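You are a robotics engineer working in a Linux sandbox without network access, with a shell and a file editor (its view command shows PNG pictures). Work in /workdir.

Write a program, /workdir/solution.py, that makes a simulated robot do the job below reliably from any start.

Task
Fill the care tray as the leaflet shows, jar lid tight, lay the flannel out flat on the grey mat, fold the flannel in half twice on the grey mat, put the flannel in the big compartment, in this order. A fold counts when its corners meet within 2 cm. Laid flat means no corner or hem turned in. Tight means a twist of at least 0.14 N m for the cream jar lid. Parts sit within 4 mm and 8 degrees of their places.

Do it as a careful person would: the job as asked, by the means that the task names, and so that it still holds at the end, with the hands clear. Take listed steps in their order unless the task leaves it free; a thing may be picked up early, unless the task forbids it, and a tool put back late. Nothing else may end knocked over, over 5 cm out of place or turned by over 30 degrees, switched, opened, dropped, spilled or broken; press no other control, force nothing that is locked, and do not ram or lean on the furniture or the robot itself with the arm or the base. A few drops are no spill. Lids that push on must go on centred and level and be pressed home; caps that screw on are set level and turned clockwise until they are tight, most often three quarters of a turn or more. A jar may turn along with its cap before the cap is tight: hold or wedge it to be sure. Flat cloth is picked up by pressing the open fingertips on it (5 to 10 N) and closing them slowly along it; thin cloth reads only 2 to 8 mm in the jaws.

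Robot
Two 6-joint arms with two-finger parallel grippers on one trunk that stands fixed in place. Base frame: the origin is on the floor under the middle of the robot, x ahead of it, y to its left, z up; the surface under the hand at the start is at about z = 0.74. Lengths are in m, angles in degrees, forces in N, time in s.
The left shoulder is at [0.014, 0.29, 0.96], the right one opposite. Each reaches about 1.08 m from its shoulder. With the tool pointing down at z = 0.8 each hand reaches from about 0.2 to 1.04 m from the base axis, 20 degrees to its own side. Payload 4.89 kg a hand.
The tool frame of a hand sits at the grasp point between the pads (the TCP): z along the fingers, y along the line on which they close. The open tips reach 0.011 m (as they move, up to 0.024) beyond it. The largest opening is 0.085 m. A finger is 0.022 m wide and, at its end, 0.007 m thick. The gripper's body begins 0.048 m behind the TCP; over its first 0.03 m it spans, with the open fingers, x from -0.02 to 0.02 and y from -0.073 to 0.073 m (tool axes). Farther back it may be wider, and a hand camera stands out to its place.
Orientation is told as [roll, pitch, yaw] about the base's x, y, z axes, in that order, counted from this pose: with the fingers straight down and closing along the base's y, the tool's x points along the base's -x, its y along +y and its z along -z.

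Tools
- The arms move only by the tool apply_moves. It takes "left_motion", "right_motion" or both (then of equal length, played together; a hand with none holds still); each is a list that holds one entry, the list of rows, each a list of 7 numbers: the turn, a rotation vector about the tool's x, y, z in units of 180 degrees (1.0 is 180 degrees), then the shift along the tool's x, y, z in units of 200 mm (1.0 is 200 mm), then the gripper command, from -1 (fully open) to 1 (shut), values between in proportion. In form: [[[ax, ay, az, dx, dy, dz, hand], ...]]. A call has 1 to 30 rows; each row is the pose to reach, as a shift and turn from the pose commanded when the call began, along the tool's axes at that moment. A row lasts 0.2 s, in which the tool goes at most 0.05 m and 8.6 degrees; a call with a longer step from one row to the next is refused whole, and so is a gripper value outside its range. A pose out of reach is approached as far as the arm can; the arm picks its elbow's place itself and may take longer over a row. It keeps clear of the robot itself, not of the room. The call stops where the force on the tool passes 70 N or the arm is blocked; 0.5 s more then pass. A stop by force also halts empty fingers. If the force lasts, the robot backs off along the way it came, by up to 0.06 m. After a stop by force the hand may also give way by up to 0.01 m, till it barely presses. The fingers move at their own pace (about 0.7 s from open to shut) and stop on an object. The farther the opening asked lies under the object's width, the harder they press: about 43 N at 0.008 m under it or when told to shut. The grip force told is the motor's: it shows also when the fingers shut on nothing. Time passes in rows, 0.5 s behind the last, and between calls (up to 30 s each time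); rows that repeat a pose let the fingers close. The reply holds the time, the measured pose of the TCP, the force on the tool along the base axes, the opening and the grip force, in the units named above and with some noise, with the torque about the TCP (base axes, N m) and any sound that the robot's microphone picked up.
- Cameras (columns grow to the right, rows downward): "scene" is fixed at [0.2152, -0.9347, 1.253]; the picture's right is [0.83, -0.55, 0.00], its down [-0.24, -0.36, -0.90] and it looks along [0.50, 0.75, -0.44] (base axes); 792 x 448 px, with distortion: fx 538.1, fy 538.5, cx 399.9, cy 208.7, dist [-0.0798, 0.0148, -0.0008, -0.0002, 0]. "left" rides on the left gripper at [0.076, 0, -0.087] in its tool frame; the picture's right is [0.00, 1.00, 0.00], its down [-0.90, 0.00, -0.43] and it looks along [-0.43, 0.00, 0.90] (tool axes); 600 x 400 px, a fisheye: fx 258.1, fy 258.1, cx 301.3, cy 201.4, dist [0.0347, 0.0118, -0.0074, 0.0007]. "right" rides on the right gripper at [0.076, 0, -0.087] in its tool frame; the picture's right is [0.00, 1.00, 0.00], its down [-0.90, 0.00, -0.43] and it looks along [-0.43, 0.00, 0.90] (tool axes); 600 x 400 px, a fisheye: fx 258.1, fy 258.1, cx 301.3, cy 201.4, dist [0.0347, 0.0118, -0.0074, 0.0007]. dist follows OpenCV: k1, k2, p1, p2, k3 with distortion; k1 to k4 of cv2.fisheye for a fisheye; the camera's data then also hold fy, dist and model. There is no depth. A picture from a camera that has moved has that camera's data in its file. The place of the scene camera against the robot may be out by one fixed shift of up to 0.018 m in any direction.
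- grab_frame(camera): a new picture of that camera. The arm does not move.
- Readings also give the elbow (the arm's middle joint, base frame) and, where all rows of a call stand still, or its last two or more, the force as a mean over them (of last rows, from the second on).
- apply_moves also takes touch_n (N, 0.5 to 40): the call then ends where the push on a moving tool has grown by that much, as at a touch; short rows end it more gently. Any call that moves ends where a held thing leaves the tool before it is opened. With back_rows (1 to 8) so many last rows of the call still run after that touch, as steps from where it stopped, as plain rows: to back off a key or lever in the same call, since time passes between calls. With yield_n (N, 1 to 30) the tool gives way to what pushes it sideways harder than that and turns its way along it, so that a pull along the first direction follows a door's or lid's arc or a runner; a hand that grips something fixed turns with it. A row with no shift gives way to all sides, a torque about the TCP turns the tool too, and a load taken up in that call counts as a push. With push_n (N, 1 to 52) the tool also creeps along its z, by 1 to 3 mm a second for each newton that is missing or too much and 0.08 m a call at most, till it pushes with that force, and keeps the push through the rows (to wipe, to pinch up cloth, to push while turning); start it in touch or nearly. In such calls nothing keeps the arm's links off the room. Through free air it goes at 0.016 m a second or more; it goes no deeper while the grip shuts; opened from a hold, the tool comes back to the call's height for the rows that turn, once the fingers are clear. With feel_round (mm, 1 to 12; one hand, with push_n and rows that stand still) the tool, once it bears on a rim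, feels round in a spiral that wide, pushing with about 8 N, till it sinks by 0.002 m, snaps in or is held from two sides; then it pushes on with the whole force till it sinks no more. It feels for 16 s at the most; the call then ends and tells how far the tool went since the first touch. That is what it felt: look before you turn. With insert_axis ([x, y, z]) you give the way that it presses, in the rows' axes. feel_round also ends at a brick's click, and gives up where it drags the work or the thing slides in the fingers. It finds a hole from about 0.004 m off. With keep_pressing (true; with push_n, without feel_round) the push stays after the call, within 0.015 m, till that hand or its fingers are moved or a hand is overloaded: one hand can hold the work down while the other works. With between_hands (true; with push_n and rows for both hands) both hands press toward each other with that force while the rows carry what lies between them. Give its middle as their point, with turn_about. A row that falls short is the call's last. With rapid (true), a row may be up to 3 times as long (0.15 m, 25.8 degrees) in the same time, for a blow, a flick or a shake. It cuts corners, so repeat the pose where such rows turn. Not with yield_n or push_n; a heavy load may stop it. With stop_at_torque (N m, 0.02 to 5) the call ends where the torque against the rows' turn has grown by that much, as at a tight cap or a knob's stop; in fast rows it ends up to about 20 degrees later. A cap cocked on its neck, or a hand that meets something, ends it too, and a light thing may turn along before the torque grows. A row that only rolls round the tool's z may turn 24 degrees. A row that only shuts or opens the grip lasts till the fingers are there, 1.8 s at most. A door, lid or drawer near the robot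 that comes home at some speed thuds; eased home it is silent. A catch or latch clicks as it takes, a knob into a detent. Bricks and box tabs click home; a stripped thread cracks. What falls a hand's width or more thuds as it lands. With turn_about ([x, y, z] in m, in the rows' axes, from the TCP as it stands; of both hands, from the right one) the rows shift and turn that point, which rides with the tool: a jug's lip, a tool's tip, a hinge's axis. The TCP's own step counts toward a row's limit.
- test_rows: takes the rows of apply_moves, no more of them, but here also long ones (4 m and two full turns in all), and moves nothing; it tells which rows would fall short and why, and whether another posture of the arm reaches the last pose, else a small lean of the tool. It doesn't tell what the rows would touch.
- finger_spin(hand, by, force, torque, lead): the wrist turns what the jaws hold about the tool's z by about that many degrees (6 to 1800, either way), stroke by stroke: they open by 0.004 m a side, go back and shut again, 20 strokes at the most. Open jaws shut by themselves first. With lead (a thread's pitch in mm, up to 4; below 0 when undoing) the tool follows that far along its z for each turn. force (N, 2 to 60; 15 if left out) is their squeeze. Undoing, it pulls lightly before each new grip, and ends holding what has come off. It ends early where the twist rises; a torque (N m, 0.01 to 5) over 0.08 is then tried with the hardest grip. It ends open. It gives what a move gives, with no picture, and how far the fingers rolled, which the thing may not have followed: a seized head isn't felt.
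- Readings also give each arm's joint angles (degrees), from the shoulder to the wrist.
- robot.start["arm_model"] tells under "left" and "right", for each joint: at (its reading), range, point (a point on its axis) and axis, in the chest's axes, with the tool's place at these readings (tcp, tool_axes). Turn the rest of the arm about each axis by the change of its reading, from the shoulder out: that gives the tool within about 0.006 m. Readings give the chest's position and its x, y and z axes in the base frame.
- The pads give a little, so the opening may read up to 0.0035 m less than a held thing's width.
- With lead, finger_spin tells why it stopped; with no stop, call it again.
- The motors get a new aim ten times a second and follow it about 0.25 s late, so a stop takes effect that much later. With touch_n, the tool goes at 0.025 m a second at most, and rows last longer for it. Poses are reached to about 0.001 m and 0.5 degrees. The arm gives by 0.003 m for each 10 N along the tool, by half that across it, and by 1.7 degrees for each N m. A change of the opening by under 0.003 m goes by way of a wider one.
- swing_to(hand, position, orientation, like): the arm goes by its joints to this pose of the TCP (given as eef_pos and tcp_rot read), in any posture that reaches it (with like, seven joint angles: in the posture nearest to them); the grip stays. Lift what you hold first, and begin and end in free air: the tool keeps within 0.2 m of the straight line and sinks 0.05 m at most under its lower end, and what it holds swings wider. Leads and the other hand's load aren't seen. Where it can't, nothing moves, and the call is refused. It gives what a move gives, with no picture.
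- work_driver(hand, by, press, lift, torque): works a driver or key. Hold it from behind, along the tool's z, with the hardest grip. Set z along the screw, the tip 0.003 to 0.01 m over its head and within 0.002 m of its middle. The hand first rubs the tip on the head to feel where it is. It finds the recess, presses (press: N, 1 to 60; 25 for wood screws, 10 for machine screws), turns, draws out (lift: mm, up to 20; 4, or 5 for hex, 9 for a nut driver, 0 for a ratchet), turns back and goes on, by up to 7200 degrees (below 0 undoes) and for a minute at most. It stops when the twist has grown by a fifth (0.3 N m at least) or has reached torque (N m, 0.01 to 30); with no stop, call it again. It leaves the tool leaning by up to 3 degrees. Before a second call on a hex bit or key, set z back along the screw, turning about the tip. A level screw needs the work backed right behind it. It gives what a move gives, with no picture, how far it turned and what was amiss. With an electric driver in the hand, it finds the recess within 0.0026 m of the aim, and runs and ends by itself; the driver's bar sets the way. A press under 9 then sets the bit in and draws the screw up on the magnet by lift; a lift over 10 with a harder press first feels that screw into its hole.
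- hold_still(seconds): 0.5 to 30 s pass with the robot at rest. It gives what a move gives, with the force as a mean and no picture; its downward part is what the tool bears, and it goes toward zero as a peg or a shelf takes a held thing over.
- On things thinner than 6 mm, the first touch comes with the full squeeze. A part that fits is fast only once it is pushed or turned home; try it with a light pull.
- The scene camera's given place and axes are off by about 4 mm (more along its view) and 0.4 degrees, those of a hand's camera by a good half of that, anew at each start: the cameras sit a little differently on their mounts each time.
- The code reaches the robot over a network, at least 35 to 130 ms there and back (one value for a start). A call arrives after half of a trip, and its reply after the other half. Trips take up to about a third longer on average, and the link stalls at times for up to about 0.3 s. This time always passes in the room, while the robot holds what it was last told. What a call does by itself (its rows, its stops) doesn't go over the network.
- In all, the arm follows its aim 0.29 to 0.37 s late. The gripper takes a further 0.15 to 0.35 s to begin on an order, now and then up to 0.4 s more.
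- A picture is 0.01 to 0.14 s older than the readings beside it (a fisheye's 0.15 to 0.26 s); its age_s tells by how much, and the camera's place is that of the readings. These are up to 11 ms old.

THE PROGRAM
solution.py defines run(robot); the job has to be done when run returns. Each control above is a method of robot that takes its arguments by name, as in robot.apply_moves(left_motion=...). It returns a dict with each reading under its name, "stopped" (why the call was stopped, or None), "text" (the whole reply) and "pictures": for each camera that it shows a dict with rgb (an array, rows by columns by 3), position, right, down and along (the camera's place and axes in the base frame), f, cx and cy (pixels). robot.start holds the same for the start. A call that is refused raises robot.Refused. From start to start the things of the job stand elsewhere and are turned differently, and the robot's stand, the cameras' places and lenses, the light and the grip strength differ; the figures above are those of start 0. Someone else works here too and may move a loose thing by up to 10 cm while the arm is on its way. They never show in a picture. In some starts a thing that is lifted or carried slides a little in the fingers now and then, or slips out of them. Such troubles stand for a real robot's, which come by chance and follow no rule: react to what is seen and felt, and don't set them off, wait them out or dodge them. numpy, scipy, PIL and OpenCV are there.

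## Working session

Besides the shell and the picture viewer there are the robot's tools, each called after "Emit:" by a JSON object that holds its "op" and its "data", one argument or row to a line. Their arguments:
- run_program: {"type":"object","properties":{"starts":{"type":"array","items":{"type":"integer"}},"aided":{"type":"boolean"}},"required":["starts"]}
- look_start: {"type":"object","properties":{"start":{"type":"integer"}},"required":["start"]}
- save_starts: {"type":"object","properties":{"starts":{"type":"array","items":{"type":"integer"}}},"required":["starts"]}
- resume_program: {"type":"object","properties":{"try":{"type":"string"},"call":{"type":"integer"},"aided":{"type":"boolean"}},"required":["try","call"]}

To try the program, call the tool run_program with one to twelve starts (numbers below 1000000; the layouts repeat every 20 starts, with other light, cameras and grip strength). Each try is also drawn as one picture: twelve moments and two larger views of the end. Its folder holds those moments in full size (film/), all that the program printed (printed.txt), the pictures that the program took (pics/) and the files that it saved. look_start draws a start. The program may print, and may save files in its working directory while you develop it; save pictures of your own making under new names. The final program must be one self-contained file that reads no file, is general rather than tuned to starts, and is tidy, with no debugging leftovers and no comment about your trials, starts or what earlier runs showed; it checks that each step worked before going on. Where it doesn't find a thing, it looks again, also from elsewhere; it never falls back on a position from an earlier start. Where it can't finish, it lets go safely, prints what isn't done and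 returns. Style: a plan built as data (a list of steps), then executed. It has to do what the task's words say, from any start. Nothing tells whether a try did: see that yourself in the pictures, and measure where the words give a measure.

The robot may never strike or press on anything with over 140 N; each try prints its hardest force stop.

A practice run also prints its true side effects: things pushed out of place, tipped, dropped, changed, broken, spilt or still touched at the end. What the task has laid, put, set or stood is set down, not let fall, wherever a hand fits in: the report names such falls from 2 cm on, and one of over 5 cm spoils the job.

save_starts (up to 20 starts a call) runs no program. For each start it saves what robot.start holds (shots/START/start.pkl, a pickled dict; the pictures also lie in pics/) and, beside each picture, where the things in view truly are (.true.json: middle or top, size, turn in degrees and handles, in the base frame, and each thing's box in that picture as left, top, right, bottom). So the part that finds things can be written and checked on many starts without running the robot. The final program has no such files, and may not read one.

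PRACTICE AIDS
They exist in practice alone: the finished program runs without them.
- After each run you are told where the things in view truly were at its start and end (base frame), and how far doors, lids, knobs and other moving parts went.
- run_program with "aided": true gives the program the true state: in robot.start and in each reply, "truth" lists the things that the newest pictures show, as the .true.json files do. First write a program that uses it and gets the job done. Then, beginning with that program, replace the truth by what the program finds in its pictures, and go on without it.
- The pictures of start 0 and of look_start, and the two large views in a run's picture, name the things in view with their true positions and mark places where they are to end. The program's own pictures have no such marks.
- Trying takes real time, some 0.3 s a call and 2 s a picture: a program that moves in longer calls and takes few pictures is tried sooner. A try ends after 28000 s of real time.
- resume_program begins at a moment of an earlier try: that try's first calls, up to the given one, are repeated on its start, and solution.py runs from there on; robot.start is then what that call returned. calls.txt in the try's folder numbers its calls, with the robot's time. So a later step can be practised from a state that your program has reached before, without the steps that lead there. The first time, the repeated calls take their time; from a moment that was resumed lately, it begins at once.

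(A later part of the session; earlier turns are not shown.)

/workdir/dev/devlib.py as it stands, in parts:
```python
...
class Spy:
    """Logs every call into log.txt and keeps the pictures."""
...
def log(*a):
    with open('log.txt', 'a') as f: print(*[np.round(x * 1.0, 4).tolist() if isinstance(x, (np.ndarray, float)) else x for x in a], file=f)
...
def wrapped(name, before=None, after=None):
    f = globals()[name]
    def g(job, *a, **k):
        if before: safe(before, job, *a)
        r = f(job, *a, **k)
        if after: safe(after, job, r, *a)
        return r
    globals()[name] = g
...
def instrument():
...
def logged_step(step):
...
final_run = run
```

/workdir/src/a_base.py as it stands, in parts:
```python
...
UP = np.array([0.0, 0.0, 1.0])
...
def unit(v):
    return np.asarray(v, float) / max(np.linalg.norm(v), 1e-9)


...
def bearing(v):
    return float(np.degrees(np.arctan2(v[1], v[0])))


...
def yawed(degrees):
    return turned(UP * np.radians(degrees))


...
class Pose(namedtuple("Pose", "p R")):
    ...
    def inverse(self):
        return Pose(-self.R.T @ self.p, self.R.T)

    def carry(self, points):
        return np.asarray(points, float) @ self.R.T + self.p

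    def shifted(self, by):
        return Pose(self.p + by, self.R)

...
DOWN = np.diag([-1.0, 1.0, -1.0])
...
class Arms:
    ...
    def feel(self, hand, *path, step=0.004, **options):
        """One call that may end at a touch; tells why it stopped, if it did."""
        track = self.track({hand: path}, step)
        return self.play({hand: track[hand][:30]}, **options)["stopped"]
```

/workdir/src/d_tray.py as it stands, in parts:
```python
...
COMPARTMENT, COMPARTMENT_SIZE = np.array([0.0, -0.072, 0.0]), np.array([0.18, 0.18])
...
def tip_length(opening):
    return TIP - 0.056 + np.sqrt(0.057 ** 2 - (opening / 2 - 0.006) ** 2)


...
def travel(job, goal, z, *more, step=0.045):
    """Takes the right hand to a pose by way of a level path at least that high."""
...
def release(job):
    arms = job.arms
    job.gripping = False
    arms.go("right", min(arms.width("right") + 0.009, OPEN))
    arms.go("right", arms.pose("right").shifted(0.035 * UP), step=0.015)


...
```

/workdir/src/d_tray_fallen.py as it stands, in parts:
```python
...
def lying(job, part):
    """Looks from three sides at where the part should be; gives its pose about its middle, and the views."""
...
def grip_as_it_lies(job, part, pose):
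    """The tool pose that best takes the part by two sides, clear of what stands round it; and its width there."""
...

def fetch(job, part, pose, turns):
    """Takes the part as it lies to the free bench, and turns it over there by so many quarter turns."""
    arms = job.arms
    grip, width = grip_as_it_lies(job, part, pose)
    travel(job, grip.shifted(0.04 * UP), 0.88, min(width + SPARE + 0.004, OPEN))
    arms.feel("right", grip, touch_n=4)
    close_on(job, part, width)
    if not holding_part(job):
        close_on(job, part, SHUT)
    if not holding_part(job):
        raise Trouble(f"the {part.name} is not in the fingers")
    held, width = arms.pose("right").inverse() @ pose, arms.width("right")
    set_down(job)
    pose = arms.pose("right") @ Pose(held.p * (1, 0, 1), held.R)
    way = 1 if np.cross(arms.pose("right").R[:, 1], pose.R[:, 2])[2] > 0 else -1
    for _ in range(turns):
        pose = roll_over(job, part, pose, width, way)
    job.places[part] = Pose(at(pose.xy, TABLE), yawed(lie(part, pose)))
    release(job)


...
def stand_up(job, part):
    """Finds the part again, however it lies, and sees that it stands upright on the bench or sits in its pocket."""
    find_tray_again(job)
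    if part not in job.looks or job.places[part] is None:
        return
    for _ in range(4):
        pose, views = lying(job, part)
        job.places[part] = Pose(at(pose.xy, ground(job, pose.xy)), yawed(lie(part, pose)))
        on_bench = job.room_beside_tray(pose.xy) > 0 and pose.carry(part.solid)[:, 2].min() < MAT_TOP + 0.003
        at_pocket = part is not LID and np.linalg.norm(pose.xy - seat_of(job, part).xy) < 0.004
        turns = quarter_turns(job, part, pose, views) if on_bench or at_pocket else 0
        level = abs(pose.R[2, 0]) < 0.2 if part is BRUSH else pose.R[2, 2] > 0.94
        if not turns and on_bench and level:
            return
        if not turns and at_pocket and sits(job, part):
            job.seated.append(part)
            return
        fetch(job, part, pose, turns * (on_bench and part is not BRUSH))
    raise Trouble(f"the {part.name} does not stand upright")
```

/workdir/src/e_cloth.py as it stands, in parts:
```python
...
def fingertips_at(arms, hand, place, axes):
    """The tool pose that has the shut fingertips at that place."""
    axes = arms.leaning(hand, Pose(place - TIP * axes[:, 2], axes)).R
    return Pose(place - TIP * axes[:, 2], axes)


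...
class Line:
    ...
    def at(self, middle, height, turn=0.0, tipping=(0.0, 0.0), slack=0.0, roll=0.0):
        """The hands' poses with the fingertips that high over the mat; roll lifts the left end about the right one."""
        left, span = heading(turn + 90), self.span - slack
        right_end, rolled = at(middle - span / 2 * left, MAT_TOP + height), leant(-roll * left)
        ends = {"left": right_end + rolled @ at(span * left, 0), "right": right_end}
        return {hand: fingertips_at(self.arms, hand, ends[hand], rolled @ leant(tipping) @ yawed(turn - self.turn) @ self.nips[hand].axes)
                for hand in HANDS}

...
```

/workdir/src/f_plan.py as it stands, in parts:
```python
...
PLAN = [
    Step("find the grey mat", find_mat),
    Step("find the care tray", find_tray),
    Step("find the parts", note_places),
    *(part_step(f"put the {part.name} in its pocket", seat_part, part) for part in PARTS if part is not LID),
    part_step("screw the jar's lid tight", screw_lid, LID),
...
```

```bash
cd /workdir && python3 - <<'E'
p='src/d_tray_fallen.py'; s=open(p).read()
s=s.replace('''def fetch(job, part, pose, turns):
    """Takes the part as it lies to the free bench, and turns it over there by so many quarter turns."""
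    arms = job.arms
    grip, width = grip_as_it_lies(job, part, pose)
''','''def slide_clear(job, part, top):
    """Slides a part away from the walls of the big compartment, with the fingertips pressed on its top."""
    arms = job.arms
    way = 0.035 * at(unit(job.tray.carry(COMPARTMENT)[:2] - top[:2]), 0)
    touch = fingertips_at(arms, "right", top, yawed(bearing(way) % 180 - 90) @ DOWN)
    travel(job, touch.shifted(0.02 * UP), 0.88, 0.014)
    if arms.feel("right", touch.shifted(-0.008 * UP), step=0.002, touch_n=3):
        arms.feel("right", arms.pose("right").shifted(way), step=0.003, push_n=4)
        job.places[part] = job.places[part].shifted(way)
    release(job)


def fetch(job, part, pose, turns):
    """Takes the part as it lies to the free bench, and turns it over there by so many quarter turns."""
    arms = job.arms
    grip, width = grip_as_it_lies(job, part, pose)
    top = at(pose.xy, pose.carry(part.solid)[:, 2].max())
    in_compartment = (np.abs(job.tray.inverse().carry(top) - COMPARTMENT)[:2] < COMPARTMENT_SIZE / 2).all()
    if in_compartment and grip.carry((0, 0, tip_length(width)))[2] > top[2] - 0.004:
        return slide_clear(job, part, top)
''')
s=s.replace('''    for _ in range(4):
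        pose, views = lying(job, part)''','''    for _ in range(5):
        pose, views = lying(job, part)''')
open(p,'w').write(s)
E
cat > dev/t12.py <<'E'
PATIENCE = 1050
class Stop(BaseException): pass
def run(robot):
    global PLAN
    instrument(); PLAN = [logged_step(s) for s in PLAN]
    wrapped('slide_clear', lambda job, part, top: log('SLIDECLEAR', part.name))
    un = unevenness
    def un_(view, hem, box):
        r = un(view, hem, box); log('UNEVEN %.1f' % (r * 1e3)); return r
    globals()['unevenness'] = un_
    inner = see_cloth
    def limited(job, *a):
        r = inner(job, *a)
        if not job.folds and job.arms.readings['clock'] > 1120: raise Stop()
        return r
    globals()['see_cloth'] = limited
    with suppress(Stop): final_run(Spy(robot))
E
dev/mk t12 && echo ok; cat dev/story2.py; cat dev/rigid.py
```

```text
ok
import sys,re,glob
for d in sorted(glob.glob(f'/workdir/runs/{sys.argv[1]}_start*')):
    if sys.argv[2:] and d.split('start')[-1] not in sys.argv[2:]: continue
    out=[]; on=False; n=-1; last=''
    for l in open(d+'/log.txt'):
        w=l.split()
        if not w: continue
        if w[0]=='SHOW': n+=1
        if w[0]=='STEP' and w[1]=='lay_flat': on=True; out.append('\n   '+w[-1])
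        if not on: continue
        if w[0]=='SHOW':
            if w[2] in('FLAT','fold1','fold2','stowed'): out.append('[%d:'%n+w[2]+(' '+' '.join(w[w.index('gap')+1:w.index('FL')]) if 'gap' in w else '')+']')
            elif w[2]=='iron': 
                if w[1]!=last: out.append('i'+w[3][1:].lstrip('0'))
            else: out.append(w[3][1:].lstrip('0')+w[2])
            last=w[1]
        elif w[0]=='PINCH' and int(w[1])>1: out[-1]+='+'*(int(w[1])-1)
        if w[0]=='PINCH' and len(w)==3 and out[-1].startswith(('[','w')): out.append('w'+w[2][1:])
        elif w[0]=='PUTDOWN' and w[2]!='None': out[-1]+='x'+('slip' if 'left the tool' in l or 'slipped' in l else 'short' if 'short' in l else '' if 'not caught' in l else l[18:50])
        elif w[0]=='TROUBLE': out.append('U' if w[2]=='Untidy' else '!'+' '.join(w[3:])[:50])
        elif w[0] in('DONE','CLINGS','DEVERR'): out.append(l.strip()[:100])
    print(d.split('start')[-1],' '.join(out))
import sys, glob
for d in sorted(glob.glob(f'/workdir/runs/{sys.argv[1]}_start*')):
    if sys.argv[2:] and d.split('start')[-1] not in sys.argv[2:]: continue
    print('==', d.split('start')[-1])
    for l in open(d + '/log.txt'):
        if l.startswith('STEP lay_flat'): break
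        if l.startswith(('CASE', 'TROUBLE', 'SOLID', 'FETCH', 'SEARCH', 'END', 'DEVERR')): print('  ', l.strip().replace("'centre': ", '').replace("'", '')[:420 if 'Error' in l else 170])
```

Emit:
{"op": "run_program", "data": {
  "starts": [182,183,185,187,189,191,192,193,194,196,197,199],
  "aided": true
}}

```text
start 182: the program ran to its end; ended at 1131 s after 435 calls; force stops 0; side effects: none; picture: runs/058_start182/film.png
truly, at the start (base frame, m): care tray middle [0.616, -0.1, 0.758], turned 161.0 degrees; black polish tin middle [0.573, -0.377, 0.751], turned 146.0 degrees; brown polish tin middle [0.844, -0.252, 0.751], turned 104.0 degrees; suede block middle [0.763, -0.36, 0.753], turned 151.0 degrees; horsehair brush middle [0.439, -0.371, 0.756], turned 132.0 degrees; shoe cream jar middle [0.774, -0.455, 0.762], turned -128.0 degrees; cream jar lid middle [0.693, -0.52, 0.747], turned 81.0 degrees; flannel middle [0.685, 0.362, 0.759], its own corners [[0.592, 0.398, 0.741], [0.68, 0.335, 0.741], [0.771, 0.292, 0.741], [0.693, 0.435, 0.741]], 23% lying open; grey mat top [0.678, 0.095, 0.742], turned -90.0 degrees; big compartment top [0.64, -0.032, 0.748], turned 161.0 degrees
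truly, at the end (base frame, m): care tray middle [0.615, -0.288, 0.756], turned 159.0 degrees; black polish tin middle [0.646, -0.365, 0.771], turned 140.0 degrees; brown polish tin middle [0.54, -0.322, 0.771], turned 98.0 degrees; suede block middle [0.593, -0.343, 0.773], turned 160.0 degrees; horsehair brush middle [0.596, -0.42, 0.776], turned 159.0 degrees; shoe cream jar middle [0.515, -0.388, 0.782], turned -110.0 degrees; cream jar lid middle [0.515, -0.388, 0.801], turned -90.0 degrees; flannel middle [0.657, 0.103, 0.744], its own corners [[0.521, -0.028, 0.743], [0.542, 0.231, 0.743], [0.793, 0.235, 0.743], [0.78, -0.023, 0.747]], 97% lying open; grey mat top [0.678, 0.095, 0.742], turned -90.0 degrees; big compartment top [0.64, -0.221, 0.746], turned 159.0 degrees; leaflet middle [0.949, 0.119, 0.873], turned -90.0 degrees; heel block middle [0.567, -0.603, 0.754], turned -90.0 degrees; heel trim middle [0.651, -0.603, 0.756], turned -90.0 degrees; steel shank middle [0.617, -0.681, 0.772], turned -90.0 degrees; heel lift middle [0.735, -0.603, 0.752], turned -90.0 degrees
Setback at 'fold the flannel in half again': the corners of the second fold may not meet

start 183: the program ran to its end; ended at 1146 s after 447 calls; force stops 0; side effects: none; picture: runs/058_start183/film.png
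truly, at the start (base frame, m): care tray middle [0.682, -0.304, 0.756], turned -89.0 degrees; black polish tin middle [0.432, -0.412, 0.751], turned 48.0 degrees; brown polish tin middle [0.594, -0.578, 0.751], turned -95.0 degrees; suede block middle [0.7, -0.592, 0.753], turned 53.0 degrees; horsehair brush middle [0.735, -0.507, 0.756], turned -15.0 degrees; shoe cream jar middle [0.985, -0.354, 0.762], turned 102.0 degrees; cream jar lid middle [0.845, -0.573, 0.747], turned -156.0 degrees; flannel middle [0.737, 0.224, 0.757], its own corners [[0.638, 0.228, 0.744], [0.723, 0.189, 0.741], [0.832, 0.16, 0.743], [0.72, 0.274, 0.741]], 25% lying open; grey mat top [0.728, -0.005, 0.742], turned -90.0 degrees; big compartment top [0.61, -0.305, 0.746], turned -89.0 degrees; heel block middle [0.617, -0.703, 0.754], turned -90.0 degrees; heel trim middle [0.701, -0.703, 0.756], turned -90.0 degrees
truly, at the end (base frame, m): care tray middle [0.687, -0.292, 0.756], turned -95.0 degrees; black polish tin middle [0.752, -0.242, 0.771], turned 48.0 degrees; brown polish tin middle [0.742, -0.354, 0.771], turned -99.0 degrees; suede block middle [0.748, -0.298, 0.773], turned 85.0 degrees; horsehair brush middle [0.82, -0.272, 0.776], turned -95.0 degrees; shoe cream jar middle [0.81, -0.362, 0.782], turned 175.0 degrees; cream jar lid middle [0.81, -0.362, 0.801], turned 18.0 degrees; flannel middle [0.754, 0.051, 0.746], its own corners [[0.822, -0.068, 0.755], [0.639, -0.067, 0.747], [0.63, 0.153, 0.751], [0.797, 0.115, 0.754]], 71% lying open; grey mat top [0.728, -0.005, 0.742], turned -90.0 degrees; big compartment top [0.615, -0.286, 0.746], turned -95.0 degrees; leaflet middle [0.992, 0.0, 0.873], turned -92.0 degrees; heel block middle [0.617, -0.703,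 0.754], turned -90.0 degrees; heel trim middle [0.701, -0.703, 0.756], turned -90.0 degrees; steel shank middle [0.667, -0.781, 0.772], turned -90.0 degrees
Setback at 'put the black polish tin in its pocket': stopped in row 10 (right hand): the held thing left the tool; the commanded pose is now the measured one
Setback at 'put the black polish tin in its pocket': stopped in row 1 (right hand): the held thing left the tool; the commanded pose is now the measured one
Setback at 'put the flannel in the big compartment': the corners of the second fold may not meet
Setback at 'fold the flannel in half again': the corners of the second fold may not meet

start 185: the program ran to its end; ended at 1163 s after 474 calls; force stops 0; side effects: none; picture: runs/058_start185/film.png
truly, at the start (base frame, m): care tray middle [0.674, -0.254, 0.756], turned -99.0 degrees; black polish tin middle [0.961, -0.513, 0.751], turned -45.0 degrees; brown polish tin middle [0.74, -0.529, 0.751], turned -77.0 degrees; suede block middle [0.894, -0.427, 0.753], turned -27.0 degrees; horsehair brush middle [0.758, -0.426, 0.756], turned -171.0 degrees; shoe cream jar middle [0.956, -0.366, 0.762], turned -9.0 degrees; cream jar lid middle [0.631, -0.463, 0.747], turned -158.0 degrees; flannel middle [0.797, 0.316, 0.754], its own corners [[0.697, 0.268, 0.741], [0.805, 0.264, 0.741], [0.912, 0.301, 0.741], [0.788, 0.404, 0.743]], 33% lying open; grey mat top [0.778, 0.045, 0.742], turned -90.0 degrees; big compartment top [0.603, -0.242, 0.746], turned -99.0 degrees; heel block middle [0.667, -0.653, 0.754], turned -90.0 degrees; heel trim middle [0.751, -0.653, 0.756], turned -90.0 degrees; steel shank middle [0.717, -0.731, 0.772], turned -90.0 degrees; heel lift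 middle [0.835, -0.653, 0.752], turned -90.0 degrees
truly, at the end (base frame, m): care tray middle [0.68, -0.278, 0.756], turned -104.0 degrees; black polish tin middle [0.75, -0.236, 0.771], turned -18.0 degrees; brown polish tin middle [0.723, -0.348, 0.771], turned -77.0 degrees; suede block middle [0.738, -0.293, 0.773], turned -105.0 degrees; horsehair brush middle [0.813, -0.28, 0.776], turned -104.0 degrees; shoe cream jar middle [0.789, -0.367, 0.782], turned -15.0 degrees; cream jar lid middle [0.789, -0.367, 0.801], turned 8.0 degrees; flannel middle [0.624, -0.264, 0.751], its own corners [[0.587, -0.18, 0.758], [0.583, -0.198, 0.764], [0.575, -0.188, 0.75], [0.582, -0.181, 0.751]], 26% lying open; grey mat top [0.778, 0.045, 0.742], turned -90.0 degrees; big compartment top [0.61, -0.26, 0.746], turned -104.0 degrees; right blue pump middle [0.729, 0.586, 0.781], turned 180.0 degrees; heel block middle [0.667, -0.653, 0.754], turned -90.0 degrees; left blue pump middle [0.818, 0.586, 0.781], turned 180.0 degrees; heel trim middle [0.751, -0.653, 0.756], turned -90.0 degrees
Setback at 'put the black polish tin in its pocket': stopped in row 16 (right hand): the held thing left the tool; the commanded pose is now the measured one
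Setback at 'put the black polish tin in its pocket': the black polish tin is not in the fingers
Setback at 'put the black polish tin in its pocket': stopped in row 2 (right hand): the held thing left the tool; the commanded pose is now the measured one
The tray is filled and the folded flannel lies in the big compartment.

start 187: the program ran to its end; ended at 188 s after 111 calls; force stops 0; side effects: none; picture: runs/058_start187/film.png
truly, at the start (base frame, m): care tray middle [0.727, -0.146, 0.757], turned 92.0 degrees; black polish tin middle [0.62, -0.344, 0.751], turned -111.0 degrees; brown polish tin middle [0.7, -0.468, 0.751], turned 133.0 degrees; suede block middle [0.858, -0.414, 0.753], turned 148.0 degrees; horsehair brush middle [0.727, -0.334, 0.756], turned -111.0 degrees; shoe cream jar middle [0.792, -0.475, 0.762], turned -89.0 degrees; cream jar lid middle [0.984, -0.24, 0.747], turned 120.0 degrees; flannel middle [0.827, 0.333, 0.757], its own corners [[0.725, 0.353, 0.742], [0.824, 0.304, 0.741], [0.917, 0.271, 0.741], [0.828, 0.426, 0.744]], 24% lying open; grey mat top [0.778, 0.095, 0.742], turned -90.0 degrees; big compartment top [0.799, -0.144, 0.747], turned 92.0 degrees
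truly, at the end (base frame, m): care tray middle [0.728, -0.146, 0.757], turned 92.0 degrees; black polish tin middle [0.669, -0.204, 0.772], turned -110.0 degrees; brown polish tin middle [0.666, -0.092, 0.773], turned 132.0 degrees; suede block middle [0.668, -0.149, 0.774], turned 90.0 degrees; horsehair brush middle [0.77, -0.353, 0.757], turned -109.0 degrees; shoe cream jar middle [0.792, -0.475, 0.762], turned -89.0 degrees; cream jar lid middle [0.984, -0.24, 0.747], turned 120.0 degrees; flannel middle [0.827, 0.333, 0.757], its own corners [[0.725, 0.353, 0.742], [0.824, 0.304, 0.741], [0.917, 0.271, 0.741], [0.828, 0.426, 0.744]], 24% lying open; grey mat top [0.778, 0.095, 0.742], turned -90.0 degrees; big compartment top [0.799, -0.144, 0.747], turned 92.0 degrees; right blue pump middle [0.729, 0.636, 0.781], turned 180.0 degrees; heel block middle [0.667, -0.603, 0.754], turned -90.0 degrees; left blue pump middle [0.818, 0.636, 0.781], turned 180.0 degrees; heel trim middle [0.751, -0.603, 0.756], turned -90.0 degrees
Setback at 'put the horsehair brush in its pocket': stopped in row 7 (right hand): the held thing left the tool; the commanded pose is now the measured one
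Setback at 'put the horsehair brush in its pocket': the right hand fell short
Setback at 'put the horsehair brush in its pocket': the right hand fell short
Setback at 'put the horsehair brush in its pocket': the right hand fell short
Setback at 'put the horsehair brush in its pocket': the right hand fell short
Setback at 'put the horsehair brush in its pocket': the right hand fell short
Setback at 'put the horsehair brush in its pocket': the right hand fell short
Setback at 'put the horsehair brush in its pocket': the right hand fell short
Not done: put the horsehair brush in its pocket
Not done: put the shoe cream jar in its pocket
Not done: screw the jar's lid tight
Not done: slide the care tray off the grey mat
Not done: lay the flannel out flat on the grey mat
Not done: fold the flannel in half
Not done: fold the flannel in half again
Not done: put the flannel in the big compartment

start 189: the program ran to its end; ended at 633 s after 279 calls; force stops 0; side effects: none; picture: runs/058_start189/film.png
truly, at the start (base frame, m): care tray middle [0.584, -0.174, 0.757], turned -104.0 degrees; black polish tin middle [0.58, -0.403, 0.751], turned 137.0 degrees; brown polish tin middle [0.718, -0.366, 0.751], turned -75.0 degrees; suede block middle [0.424, -0.372, 0.753], turned 164.0 degrees; horsehair brush middle [0.818, -0.432, 0.756], turned 7.0 degrees; shoe cream jar middle [0.948, -0.258, 0.762], turned -117.0 degrees; cream jar lid middle [0.684, -0.502, 0.747], turned 138.0 degrees; flannel middle [0.68, 0.371, 0.757], its own corners [[0.572, 0.4, 0.741], [0.665, 0.345, 0.741], [0.775, 0.317, 0.741], [0.681, 0.459, 0.742]], 26% lying open; grey mat top [0.678, 0.095, 0.742], turned -90.0 degrees; big compartment top [0.514, -0.157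, 0.747], turned -104.0 degrees; heel trim middle [0.651, -0.603, 0.756], turned -90.0 degrees; heel lift middle [0.735, -0.603, 0.752], turned -90.0 degrees; heel block middle [0.567, -0.603, 0.754], turned -90.0 degrees; leaflet middle [0.947, 0.12, 0.873], turned -90.0 degrees; heel tip middle [0.819, -0.603, 0.758], turned -90.0 degrees
truly, at the end (base frame, m): care tray middle [0.581, -0.228, 0.756], turned -104.0 degrees; black polish tin middle [0.653, -0.188, 0.771], turned 138.0 degrees; brown polish tin middle [0.624, -0.295, 0.771], turned -73.0 degrees; suede block middle [0.638, -0.243, 0.773], turned 75.0 degrees; horsehair brush middle [0.716, -0.228, 0.776], turned 75.0 degrees; shoe cream jar middle [0.691, -0.316, 0.782], turned -104.0 degrees; cream jar lid middle [0.691, -0.316, 0.801], turned -50.0 degrees; flannel middle [0.515, -0.208, 0.751], its own corners [[0.468, -0.134, 0.747], [0.476, -0.128, 0.754], [0.475, -0.124, 0.756], [0.467, -0.139, 0.759]], 26% lying open; grey mat top [0.678, 0.095, 0.742], turned -90.0 degrees; big compartment top [0.512, -0.21, 0.746], turned -104.0 degrees; right blue pump middle [0.629, 0.637, 0.781], turned -180.0 degrees; heel block middle [0.567, -0.603, 0.754], turned -90.0 degrees; left blue pump middle [0.718, 0.637, 0.781], turned -180.0 degrees; heel trim middle [0.651, -0.603, 0.756], turned -90.0 degrees; steel shank middle [0.618, -0.681, 0.772], turned -90.0 degrees; pulp toe form middle [0.806, 0.616, 0.755], turned -180.0 degrees
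The tray is filled and the folded flannel lies in the big compartment.

start 191: the program ran to its end; ended at 1123 s after 448 calls; force stops 0; side effects: none; picture: runs/058_start191/film.png
truly, at the start (base frame, m): care tray middle [0.645, -0.089, 0.758], turned -167.0 degrees; black polish tin middle [0.633, -0.447, 0.751], turned -22.0 degrees; brown polish tin middle [0.376, -0.373, 0.751], turned 9.0 degrees; suede block middle [0.438, -0.197, 0.753], turned 53.0 degrees; horsehair brush middle [0.721, -0.348, 0.756], turned -29.0 degrees; shoe cream jar middle [0.917, -0.173, 0.762], turned 164.0 degrees; cream jar lid middle [0.335, -0.196, 0.747], turned 88.0 degrees; flannel middle [0.668, 0.435, 0.757], its own corners [[0.587, 0.471, 0.747], [0.66, 0.403, 0.741], [0.764, 0.38, 0.741], [0.705, 0.507, 0.741]], 24% lying open; grey mat top [0.628, 0.145, 0.742], turned -90.0 degrees; big compartment top [0.629, -0.019, 0.748], turned -167.0 degrees; leaflet middle [0.902, 0.153, 0.873], turned -90.0 degrees; heel trim middle [0.601, -0.553, 0.756], turned -90.0 degrees; heel lift middle [0.685, -0.553, 0.752], turned -90.0 degrees; heel block middle [0.517, -0.553, 0.754], turned -90.0 degrees; heel tip middle [0.769, -0.553, 0.758], turned -90.0 degrees; drying sachet middle [0.756, 0.575, 0.748], turned -90.0 degrees
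truly, at the end (base frame, m): care tray middle [0.649, -0.232, 0.756], turned -166.0 degrees; black polish tin middle [0.719, -0.279, 0.771], turned -24.0 degrees; brown polish tin middle [0.609, -0.304, 0.771], turned 8.0 degrees; suede block middle [0.664, -0.29, 0.773], turned 13.0 degrees; horsehair brush middle [0.709, -0.351, 0.776], turned 13.0 degrees; shoe cream jar middle [0.623, -0.371, 0.782], turned -165.0 degrees; cream jar lid middle [0.623, -0.371, 0.801], turned -124.0 degrees; flannel middle [0.613, 0.146, 0.744], its own corners [[0.743, 0.009, 0.747], [0.751, 0.275, 0.745], [0.482, 0.282, 0.744], [0.476, 0.018, 0.743]], 100% lying open; grey mat top [0.628, 0.145, 0.742], turned -90.0 degrees; big compartment top [0.632, -0.162, 0.746], turned -166.0 degrees; leaflet middle [0.902, 0.153, 0.873], turned -90.0 degrees; heel block middle [0.517, -0.553, 0.754], turned -90.0 degrees; heel trim middle [0.601, -0.553, 0.756], turned -90.0 degrees; steel shank middle [0.567, -0.631, 0.772], turned -90.0 degrees; heel lift middle [0.685, -0.553, 0.752], turned -90.0 degrees; parts board middle [0.643, -0.635, 0.765], turned -90.0 degrees
Setback at 'put the suede block in its pocket': the suede block does not sit in its pocket
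Setback at 'put the horsehair brush in its pocket': stopped in row 8 (right hand): the held thing left the tool; the commanded pose is now the measured one
Setback at 'put the horsehair brush in its pocket': stopped in row 8 (right hand): the held thing left the tool; the commanded pose is now the measured one
Setback at 'put the flannel in the big compartment': the corners of the second fold may not meet

start 192: the program ran to its end; ended at 1130 s after 455 calls; force stops 0; side effects: none; picture: runs/058_start192/film.png
truly, at the start (base frame, m): care tray middle [0.798, -0.205, 0.756], turned -90.0 degrees; black polish tin middle [0.767, -0.367, 0.751], turned 158.0 degrees; brown polish tin middle [0.521, -0.3, 0.751], turned 127.0 degrees; suede block middle [0.988, -0.432, 0.753], turned 141.0 degrees; horsehair brush middle [0.594, -0.515, 0.756], turned -163.0 degrees; shoe cream jar middle [0.878, -0.419, 0.762], turned -119.0 degrees; cream jar lid middle [0.931, -0.504, 0.747], turned -144.0 degrees; flannel middle [0.772, 0.358, 0.758], its own corners [[0.678, 0.367, 0.741], [0.777, 0.324, 0.741], [0.867, 0.306, 0.741], [0.765, 0.424, 0.742]], 26% lying open; grey mat top [0.778, 0.095, 0.742], turned -90.0 degrees; big compartment top [0.726, -0.205, 0.746], turned -90.0 degrees; heel block middle [0.667, -0.603, 0.754], turned -90.0 degrees; heel trim middle [0.751, -0.603, 0.756], turned -90.0 degrees
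truly, at the end (base frame, m): care tray middle [0.802, -0.196, 0.756], turned -94.0 degrees; black polish tin middle [0.868, -0.143, 0.771], turned 154.0 degrees; brown polish tin middle [0.858, -0.255, 0.771], turned 122.0 degrees; suede block middle [0.861, -0.198, 0.773], turned 86.0 degrees; horsehair brush middle [0.935, -0.175, 0.776], turned 86.0 degrees; shoe cream jar middle [0.926, -0.263, 0.782], turned 176.0 degrees; cream jar lid middle [0.926, -0.263, 0.801], turned 18.0 degrees; flannel middle [0.763, 0.096, 0.744], its own corners [[0.631, 0.233, 0.745], [0.891, 0.205, 0.743], [0.893, -0.04, 0.743], [0.637, -0.034, 0.744]], 97% lying open; grey mat top [0.778, 0.095, 0.742], turned -90.0 degrees; big compartment top [0.731, -0.191, 0.746], turned -94.0 degrees; leaflet middle [1.047, 0.12, 0.873], turned -90.0 degrees; heel block middle [0.667, -0.603, 0.754], turned -90.0 degrees; heel trim middle [0.751, -0.603, 0.756], turned -90.0 degrees
Setback at 'put the black polish tin in its pocket': stopped in row 8 (right hand): the held thing left the tool; the commanded pose is now the measured one
Setback at 'put the flannel in the big compartment': the corners of the second fold may not meet
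Setback at 'put the flannel in the big compartment': the corners of the second fold may not meet

start 193: the program ran to its end; ended at 1130 s after 450 calls; force stops 0; side effects: none; picture: runs/058_start193/film.png
truly, at the start (base frame, m): care tray middle [0.6, -0.192, 0.758], turned -179.0 degrees; black polish tin middle [0.468, -0.418, 0.751], turned -2.0 degrees; brown polish tin middle [0.605, -0.572, 0.751], turned -69.0 degrees; suede block middle [0.855, -0.48, 0.753], turned 122.0 degrees; horsehair brush middle [0.34, -0.486, 0.756], turned 97.0 degrees; shoe cream jar middle [0.363, -0.271, 0.762], turned 12.0 degrees; cream jar lid middle [0.848, -0.35, 0.747], turned -7.0 degrees; flannel middle [0.593, 0.267, 0.757], its own corners [[0.487, 0.289, 0.746], [0.58, 0.233, 0.741], [0.673, 0.193, 0.741], [0.605, 0.34, 0.742]], 25% lying open; grey mat top [0.628, -0.005, 0.742], turned -90.0 degrees; big compartment top [0.599, -0.12, 0.749], turned -179.0 degrees; leaflet middle [0.897, 0.02, 0.873], turned -90.0 degrees; heel trim middle [0.601, -0.703, 0.756], turned -90.0 degrees; heel lift middle [0.685, -0.703, 0.752], turned -90.0 degrees; heel block middle [0.517, -0.703, 0.754], turned -90.0 degrees; heel tip middle [0.769, -0.703, 0.758], turned -90.0 degrees; steel shank middle [0.568, -0.781, 0.772], turned -90.0 degrees
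truly, at the end (base frame, m): care tray middle [0.603, -0.368, 0.756], turned 177.0 degrees; black polish tin middle [0.655, -0.43, 0.771], turned -5.0 degrees; brown polish tin middle [0.543, -0.424, 0.771], turned -73.0 degrees; suede block middle [0.6, -0.428, 0.773], turned 177.0 degrees; horsehair brush middle [0.626, -0.499, 0.776], turned -3.0 degrees; shoe cream jar middle [0.538, -0.493, 0.782], turned -2.0 degrees; cream jar lid middle [0.538, -0.493, 0.801], turned 170.0 degrees; flannel middle [0.611, -0.005, 0.744], its own corners [[0.478, 0.13, 0.746], [0.479, -0.134, 0.748], [0.74, -0.141, 0.745], [0.745, 0.125, 0.749]], 99% lying open; grey mat top [0.628, -0.005, 0.742], turned -90.0 degrees; big compartment top [0.607, -0.296, 0.746], turned 177.0 degrees; leaflet middle [0.897, 0.02, 0.873], turned -90.0 degrees; heel block middle [0.517, -0.703, 0.754], turned -90.0 degrees; heel trim middle [0.601, -0.703, 0.756], turned -90.0 degrees; steel shank middle [0.568, -0.781, 0.772], turned -90.0 degrees; heel lift middle [0.685, -0.703, 0.752], turned -90.0 degrees; parts board middle [0.643, -0.785, 0.765], turned -90.0 degrees
Setback at 'fold the flannel in half again': the corners of the second fold may not meet

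start 194: the program ran to its end; ended at 1139 s after 452 calls; force stops 0; side effects: none; picture: runs/058_start194/film.png
truly, at the start (base frame, m): care tray middle [0.73, -0.163, 0.756], turned -90.0 degrees; black polish tin middle [0.513, -0.265, 0.751], turned -98.0 degrees; brown polish tin middle [0.512, -0.367, 0.751], turned -177.0 degrees; suede block middle [0.683, -0.38, 0.753], turned 38.0 degrees; horsehair brush middle [0.782, -0.412, 0.756], turned 45.0 degrees; shoe cream jar middle [0.606, -0.4, 0.762], turned 75.0 degrees; cream jar lid middle [0.875, -0.317, 0.747], turned -125.0 degrees; flannel middle [0.715, 0.414, 0.756], its own corners [[0.634, 0.448, 0.749], [0.708, 0.386, 0.741], [0.797, 0.343, 0.741], [0.729, 0.5, 0.741]], 24% lying open; grey mat top [0.728, 0.145, 0.742], turned -90.0 degrees; big compartment top [0.658, -0.163, 0.746], turned -90.0 degrees; heel block middle [0.617, -0.553, 0.754], turned -90.0 degrees; heel trim middle [0.701, -0.553, 0.756], turned -90.0 degrees; leaflet middle [0.995, 0.161, 0.873], turned -90.0 degrees; heel lift middle [0.785, -0.553, 0.752], turned -90.0 degrees; steel shank middle [0.667, -0.631, 0.772], turned -90.0 degrees
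truly, at the end (base frame, m): care tray middle [0.738, -0.146, 0.756], turned -97.0 degrees; black polish tin middle [0.805, -0.095, 0.771], turned -104.0 degrees; brown polish tin middle [0.791, -0.209, 0.771], turned 176.0 degrees; suede block middle [0.797, -0.154, 0.773], turned 83.0 degrees; horsehair brush middle [0.871, -0.132, 0.776], turned 83.0 degrees; shoe cream jar middle [0.857, -0.221, 0.782], turned 82.0 degrees; cream jar lid middle [0.857, -0.221, 0.801], turned 47.0 degrees; flannel middle [0.706, 0.151, 0.744], its own corners [[0.84, 0.283, 0.744], [0.576, 0.283, 0.752], [0.572, 0.021, 0.747], [0.839, 0.018, 0.749]], 100% lying open; grey mat top [0.728, 0.145, 0.742], turned -90.0 degrees; big compartment top [0.666, -0.137, 0.746], turned -97.0 degrees; leaflet middle [0.995, 0.161, 0.873], turned -90.0 degrees; heel block middle [0.617, -0.553, 0.754], turned -90.0 degrees; heel trim middle [0.701, -0.553, 0.756], turned -90.0 degrees; steel shank middle [0.667, -0.631, 0.772], turned -90.0 degrees
Setback at 'put the flannel in the big compartment': the corners of the second fold may not meet

start 196: the program ran to its end; ended at 1130 s after 438 calls; force stops 0; side effects: none; picture: runs/058_start196/film.png
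truly, at the start (base frame, m): care tray middle [0.764, -0.135, 0.756], turned 84.0 degrees; black polish tin middle [0.336, -0.198, 0.751], turned -124.0 degrees; brown polish tin middle [0.438, -0.337, 0.751], turned -111.0 degrees; suede block middle [0.744, -0.427, 0.753], turned 89.0 degrees; horsehair brush middle [0.548, -0.401, 0.756], turned -162.0 degrees; shoe cream jar middle [0.789, -0.296, 0.762], turned -113.0 degrees; cream jar lid middle [0.695, -0.333, 0.747], turned -158.0 degrees; flannel middle [0.585, 0.48, 0.758], its own corners [[0.491, 0.512, 0.742], [0.573, 0.441, 0.741], [0.653, 0.404, 0.744], [0.627, 0.55, 0.741]], 26% lying open; grey mat top [0.628, 0.195, 0.742], turned -90.0 degrees; big compartment top [0.836, -0.142, 0.746], turned 84.0 degrees; heel trim middle [0.601, -0.503, 0.756], turned -90.0 degrees; heel lift middle [0.685, -0.503, 0.752], turned -90.0 degrees; heel block middle [0.517, -0.503, 0.754], turned -90.0 degrees; heel tip middle [0.769, -0.503, 0.758], turned -90.0 degrees; steel shank middle [0.567, -0.581, 0.772], turned -90.0 degrees; cork filler middle [0.693, -0.581, 0.755], turned -90.0 degrees
truly, at the end (base frame, m): care tray middle [0.758, -0.145, 0.756], turned 79.0 degrees; black polish tin middle [0.689, -0.188, 0.771], turned -135.0 degrees; brown polish tin middle [0.708, -0.079, 0.771], turned -123.0 degrees; suede block middle [0.699, -0.134, 0.773], turned 79.0 degrees; horsehair brush middle [0.625, -0.149, 0.776], turned -101.0 degrees; shoe cream jar middle [0.643, -0.062, 0.782], turned -101.0 degrees; cream jar lid middle [0.643, -0.062, 0.801], turned 11.0 degrees; flannel middle [0.626, 0.245, 0.745], its own corners [[0.479, 0.13, 0.745], [0.728, 0.113, 0.748], [0.744, 0.355,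 0.767], [0.525, 0.388, 0.746]], 91% lying open; grey mat top [0.628, 0.195, 0.742], turned -90.0 degrees; big compartment top [0.828, -0.158, 0.746], turned 79.0 degrees; leaflet middle [0.897, 0.221, 0.873], turned -91.0 degrees; heel block middle [0.517, -0.503, 0.754], turned -90.0 degrees; heel trim middle [0.601, -0.503, 0.756], turned -90.0 degrees; steel shank middle [0.567, -0.581, 0.772], turned -90.0 degrees; heel lift middle [0.685, -0.503, 0.752], turned -90.0 degrees; parts board middle [0.643, -0.585, 0.765], turned -90.0 degrees
Setback at 'put the flannel in the big compartment': the corners of the second fold may not meet

start 197: the program ran to its end; ended at 1136 s after 425 calls; force stops 1, the hardest at 70 N; side effects: none; picture: runs/058_start197/film.png
truly, at the start (base frame, m): care tray middle [0.701, 0.006, 0.758], turned 175.0 degrees; black polish tin middle [0.612, -0.349, 0.751], turned -10.0 degrees; brown polish tin middle [0.807, -0.255, 0.751], turned 176.0 degrees; suede block middle [0.765, -0.329, 0.753], turned 70.0 degrees; horsehair brush middle [0.593, -0.244, 0.756], turned -5.0 degrees; shoe cream jar middle [0.893, -0.307, 0.762], turned -48.0 degrees; cream jar lid middle [0.511, -0.347, 0.747], turned 59.0 degrees; flannel middle [0.65, 0.443, 0.754], its own corners [[0.525, 0.414, 0.742], [0.632, 0.402, 0.741], [0.764, 0.395, 0.741], [0.617, 0.529, 0.743]], 33% lying open; grey mat top [0.678, 0.195, 0.742], turned -90.0 degrees; big compartment top [0.707, 0.078, 0.749], turned 175.0 degrees
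truly, at the end (base frame, m): care tray middle [0.707, -0.181, 0.756], turned 162.0 degrees; black polish tin middle [0.742, -0.258, 0.771], turned -30.0 degrees; brown polish tin middle [0.635, -0.222, 0.771], turned 156.0 degrees; suede block middle [0.69, -0.24, 0.773], turned -19.0 degrees; horsehair brush middle [0.698, -0.315, 0.776], turned -20.0 degrees; shoe cream jar middle [0.613, -0.287, 0.782], turned -18.0 degrees; cream jar lid middle [0.613, -0.287, 0.801], turned 169.0 degrees; flannel middle [0.737, 0.26, 0.755], its own corners [[0.77, 0.277, 0.761], [0.804, 0.151, 0.759], [0.718, 0.253, 0.743], [0.767, 0.301, 0.789]], 32% lying open; grey mat top [0.678, 0.195, 0.742], turned -90.0 degrees; big compartment top [0.729, -0.113, 0.746], turned 162.0 degrees; leaflet middle [0.948, 0.214, 0.873], turned -89.0 degrees; heel block middle [0.567, -0.503, 0.754], turned -90.0 degrees; heel trim middle [0.651, -0.503, 0.756], turned -90.0 degrees; steel shank middle [0.617, -0.581, 0.772], turned -90.0 degrees; heel lift middle [0.735, -0.503, 0.752], turned -90.0 degrees
Setback at 'fold the flannel in half again': the corners of the second fold may not meet

start 199: the program ran to its end; ended at 1013 s after 416 calls; force stops 0; side effects: none; picture: runs/058_start199/film.png
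truly, at the start (base frame, m): care tray middle [0.648, -0.22, 0.756], turned -84.0 degrees; black polish tin middle [0.695, -0.469, 0.751], turned -169.0 degrees; brown polish tin middle [0.421, -0.46, 0.751], turned -69.0 degrees; suede block middle [0.526, -0.427, 0.753], turned 24.0 degrees; horsehair brush middle [0.658, -0.374, 0.756], turned -9.0 degrees; shoe cream jar middle [0.979, -0.403, 0.762], turned 26.0 degrees; cream jar lid middle [0.909, -0.298, 0.747], turned 6.0 degrees; flannel middle [0.725, 0.369, 0.761], its own corners [[0.63, 0.385, 0.742], [0.717, 0.334, 0.741], [0.833, 0.337, 0.741], [0.717, 0.443, 0.741]], 24% lying open; grey mat top [0.678, 0.095, 0.742], turned -90.0 degrees; big compartment top [0.577, -0.227, 0.746], turned -84.0 degrees; leaflet middle [0.947, 0.12, 0.873], turned -90.0 degrees; heel trim middle [0.651, -0.603, 0.756], turned -90.0 degrees; heel block middle [0.567, -0.603, 0.754], turned -90.0 degrees
truly, at the end (base frame, m): care tray middle [0.646, -0.213, 0.756], turned -85.0 degrees; black polish tin middle [0.7, -0.154, 0.771], turned -157.0 degrees; brown polish tin middle [0.71, -0.264, 0.771], turned -64.0 degrees; suede block middle [0.706, -0.207, 0.773], turned 94.0 degrees; horsehair brush middle [0.774, -0.171, 0.776], turned -85.0 degrees; shoe cream jar middle [0.778, -0.262, 0.782], turned 5.0 degrees; cream jar lid middle [0.778, -0.262, 0.801], turned 73.0 degrees; flannel middle [0.58, -0.22, 0.751], its own corners [[0.509, -0.165, 0.753], [0.518, -0.165, 0.747], [0.515, -0.155, 0.752], [0.519, -0.152, 0.753]], 26% lying open; grey mat top [0.678, 0.095, 0.742], turned -90.0 degrees; big compartment top [0.574, -0.219, 0.746], turned -85.0 degrees; right blue pump middle [0.629, 0.637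, 0.781], turned -180.0 degrees; heel block middle [0.567, -0.603, 0.754], turned -90.0 degrees; left blue pump middle [0.718, 0.637, 0.781], turned -180.0 degrees; heel trim middle [0.651, -0.603, 0.756], turned -90.0 degrees; steel shank middle [0.618, -0.681, 0.772], turned -90.0 degrees; pulp toe form middle [0.806, 0.616, 0.755], turned -180.0 degrees
Setback at 'put the black polish tin in its pocket': stopped in row 10 (right hand): the held thing left the tool; the commanded pose is now the measured one
The tray is filled and the folded flannel lies in the big compartment.
```

```bash
cd /workdir; python3 dev/story2.py 058; python3 dev/rigid.py 058
```

```text
182 
   t287 .23D16 .29D16 .31R .36R .88N i1.03 i1.03 1.04R .89N i1.04 i1.04 [11:FLAT] [12:fold1 3 5] [13:fold2 22] U 
   t711 .28D40 .29D16 .33R .39D16 .40R .36R .46D16 .35R .52R .89N i1.00 i1.00 i1.00
183 
   t346 .26D16 .37R .44R+ .97N i1.02 i1.02 [6:FLAT] [7:fold1 4 7] [8:fold2 11] w2.4 w6.7 w3.0 [9:stowed 20] U 
   t765 .29D40 .39R .82N i1.02 i1.02 i1.03 [16:FLAT] [17:fold1 4 14] [18:fold2 33] U 
   t1032 .28D40 .37R .45R
185 
   t371 .35D16 .50R .76R+ .88N i1.04 i1.04 1.03R+ .89N+ i.99 i.99 i1.02 .99R .90N i1.04 i1.04 i1.01 i1.01 1.03R+ .85N i1.04 i1.04 [21:FLAT] [22:fold1 3 10] [23:fold2 18] w8.1 w4.2 [24:stowed 21]
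187 
189 
   t305 .27D16 .34Rxslip .75N .93N i1.01 i1.01 [6:FLAT] [7:fold1 8 11] [8:fold2 14] w3.3 [9:stowed 17]
191 
   t481 .25D16 .28D16 .57R+ .76R+ .84N i1.01 i1.01 1.01N i1.03 i1.03 i1.05 [11:FLAT] [12:fold1 3 7] [13:fold2 17] w2.6 w3.3 [14:stowed 17] U 
   t978 .29D40 .45R .63N i1.03 i1.03
192 
   t328 .27D16 .30R .45R .74N i1.03 i1.03 [6:FLAT] [7:fold1 3 6] [8:fold2 14] w3.7 [9:stowed 12] U 
   t666 .29D40 .43R .63R+ .76N i1.01 i1.01 [16:FLAT] [17:fold1 3 8] [18:fold2 15] w3.2 [19:stowed 21] U 
   t1009 .29D40 .41R .70N
193 
   t288 .26D16 .33R .74R .88N i1.04 i1.04 i1.04 [7:FLAT] [8:fold1 2 12] [9:fold2 34] U 
   t651 .27D40 .35R .67N i.99 i.99 i1.03 1.04Rxslip .43R .72R .87N i1.04 i1.04 1.05R+ .90N+ i1.03 i1.03
194 
   t265 .25D16 .38R .73R+ .86N+ i1.00 i1.00 1.00N i1.03 i1.03 1.03R .89N i1.02 i1.02 [13:FLAT] [14:fold1 4 16]+ [15:fold2 18] w2.9 [16:stowed 31] U 
   t810 .28D40 .43R .94N i1.00 i1.00 i1.01 i1.01 i1.02 i1.02 i1.00 i1.00 1.00N i1.03 i1.03
196 
   t264 .26D16 .36R .53R .82N i1.03 i1.03 i1.03 [7:FLAT] [8:fold1 3 14] [9:fold2 17] w5.3 [10:stowed 30] U 
   t595 .30D40 .32R .68N .94N .94R .89N i.96 i.96 i.98 i.98 i1.00 i1.00 i1.02 i1.02 1.00R .88N i1.03 i1.03 i1.03 i1.03 1.03R
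197 
   t296 .35D16 .48R 1.00N i1.00 i1.00 i1.03 i1.03 i1.03 1.03N i1.04 i1.04 .91R .93N .37D16 .43R .56N i.97 i.97 .99R+ .85N i1.03 i1.03 i1.04 [23:FLAT] [24:fold1 5 17] [25:fold2 32] U 
   t1053 .29D40 .37R
199 
   t335 .25D16 .27D16 .43R .44D16 .38R .76N .94N i.98 i.98 i1.00 i1.00 i1.01 i1.01 1.01R+ .88N+ i.98 i.98 i1.00 i1.00 i1.01 i1.01 [21:FLAT] [22:fold1 2 24] [23:fold2 13] w3.6 [24:stowed 16]
== 182
== 183
   TROUBLE t55 Blocked stopped in row 10 (right hand): the held thing left the tool; the commanded pose is now the measured one
   SOLID 41 black polish tin str 0.79 tilt 0 yaw -0 err [-0.0, 1.0, 1.0] {[0.465, -0.397, 0.751], yaw: 50.0, tilt: 0}
   SOLID 47 black polish tin str 1.18 tilt 0 yaw -0 err [-0.0, 1.0, 1.0] {[0.465, -0.397, 0.751], yaw: 50.0, tilt: 0}
   TROUBLE t106 Blocked stopped in row 1 (right hand): the held thing left the tool; the commanded pose is now the measured one
   SOLID 66 black polish tin str 0.77 tilt 0 yaw 2 err [0.0, 1.0, 1.0] {[0.742, -0.248, 0.771], yaw: 53.0, tilt: 0}
== 185
   TROUBLE t56 Blocked stopped in row 16 (right hand): the held thing left the tool; the commanded pose is now the measured one
   SOLID 41 black polish tin str 0.95 tilt 7 yaw 9 err [-1.0, -1.0, 1.0] {[0.755, -0.226, 0.78], yaw: -40.0, tilt: 0}
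   FETCH black polish tin 0
   SOLID 54 black polish tin str 1.04 tilt 0 yaw 0 err [-1.0, -1.0, -0.0] {[0.557, 0.046, 0.752], yaw: -17.0, tilt: 0}
   TROUBLE t123 Trouble the black polish tin is not in the fingers
   TROUBLE t124 Blocked stopped in row 2 (right hand): the held thing left the tool; the commanded pose is now the measured one
   SOLID 71 black polish tin str 1.00 tilt 0 yaw 2 err [-1.0, 0.0, 1.0] {[0.74, -0.207, 0.771], yaw: -13.0, tilt: 0}
== 187
   TROUBLE t136 Blocked stopped in row 7 (right hand): the held thing left the tool; the commanded pose is now the measured one
   SOLID 87 horsehair brush str 0.27 tilt 21 yaw 68 err [-6.0, -7.0, 4.0] {[0.77, -0.353, 0.757], yaw: -109.0, tilt: 84}
   TROUBLE t171 Blocked the right hand fell short
   TROUBLE t173 Blocked the right hand fell short
   TROUBLE t174 Blocked the right hand fell short
   TROUBLE t177 Blocked the right hand fell short
   TROUBLE t178 Blocked the right hand fell short
   TROUBLE t181 Blocked the right hand fell short
   TROUBLE t182 Blocked the right hand fell short
   TROUBLE t184 Blocked the right hand fell short
== 189
== 191
   TROUBLE t144 Trouble the suede block does not sit in its pocket
   SOLID 84 suede block str 1.31 tilt 3 yaw 8 err [0.0, 1.0, -1.0] {[0.664, -0.151, 0.783], yaw: 8.0, tilt: 0}
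   FETCH suede block 0
   SOLID 100 suede block str 1.47 tilt 2 yaw -34 err [0.0, -0.0, 2.0] {[0.408, 0.144, 0.753], yaw: -33.0, tilt: 0}
   TROUBLE t245 Blocked stopped in row 8 (right hand): the held thing left the tool; the commanded pose is now the measured one
   SOLID 130 horsehair brush str 1.16 tilt 1 yaw -32 err [-1.0, -1.0, 1.0] {[0.724, -0.354, 0.756], yaw: -32.0, tilt: 0}
   SOLID 136 horsehair brush str 1.30 tilt 88 yaw -66 err [-1.0, -1.0, 2.0] {[0.724, -0.354, 0.756], yaw: -32.0, tilt: 0}
   TROUBLE t294 Blocked stopped in row 8 (right hand): the held thing left the tool; the commanded pose is now the measured one
   SOLID 152 horsehair brush str 1.28 tilt 88 yaw -39 err [1.0, 0.0, 2.0] {[0.734, -0.322, 0.756], yaw: -32.0, tilt: 0}
== 192
   TROUBLE t52 Blocked stopped in row 8 (right hand): the held thing left the tool; the commanded pose is now the measured one
   SOLID 40 black polish tin str 0.84 tilt 2 yaw 2 err [-1.0, -1.0, 1.0] {[0.768, -0.367, 0.751], yaw: 159.0, tilt: 0}
   SOLID 46 black polish tin str 1.22 tilt 0 yaw -1 err [-1.0, -0.0, 1.0] {[0.768, -0.367, 0.751], yaw: 159.0, tilt: 0}
== 193
== 194
== 196
== 197
== 199
   TROUBLE t52 Blocked stopped in row 10 (right hand): the held thing left the tool; the commanded pose is now the measured one
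   SOLID 42 black polish tin str 0.75 tilt 18 yaw -10 err [-1.0, -2.0, 7.0] {[0.667, -0.471, 0.752], yaw: -161.0, tilt: 0}
   SOLID 48 black polish tin str 1.03 tilt 0 yaw 8 err [-1.0, -0.0, -0.0] {[0.667, -0.471, 0.752], yaw: -161.0, tilt: 0}
```

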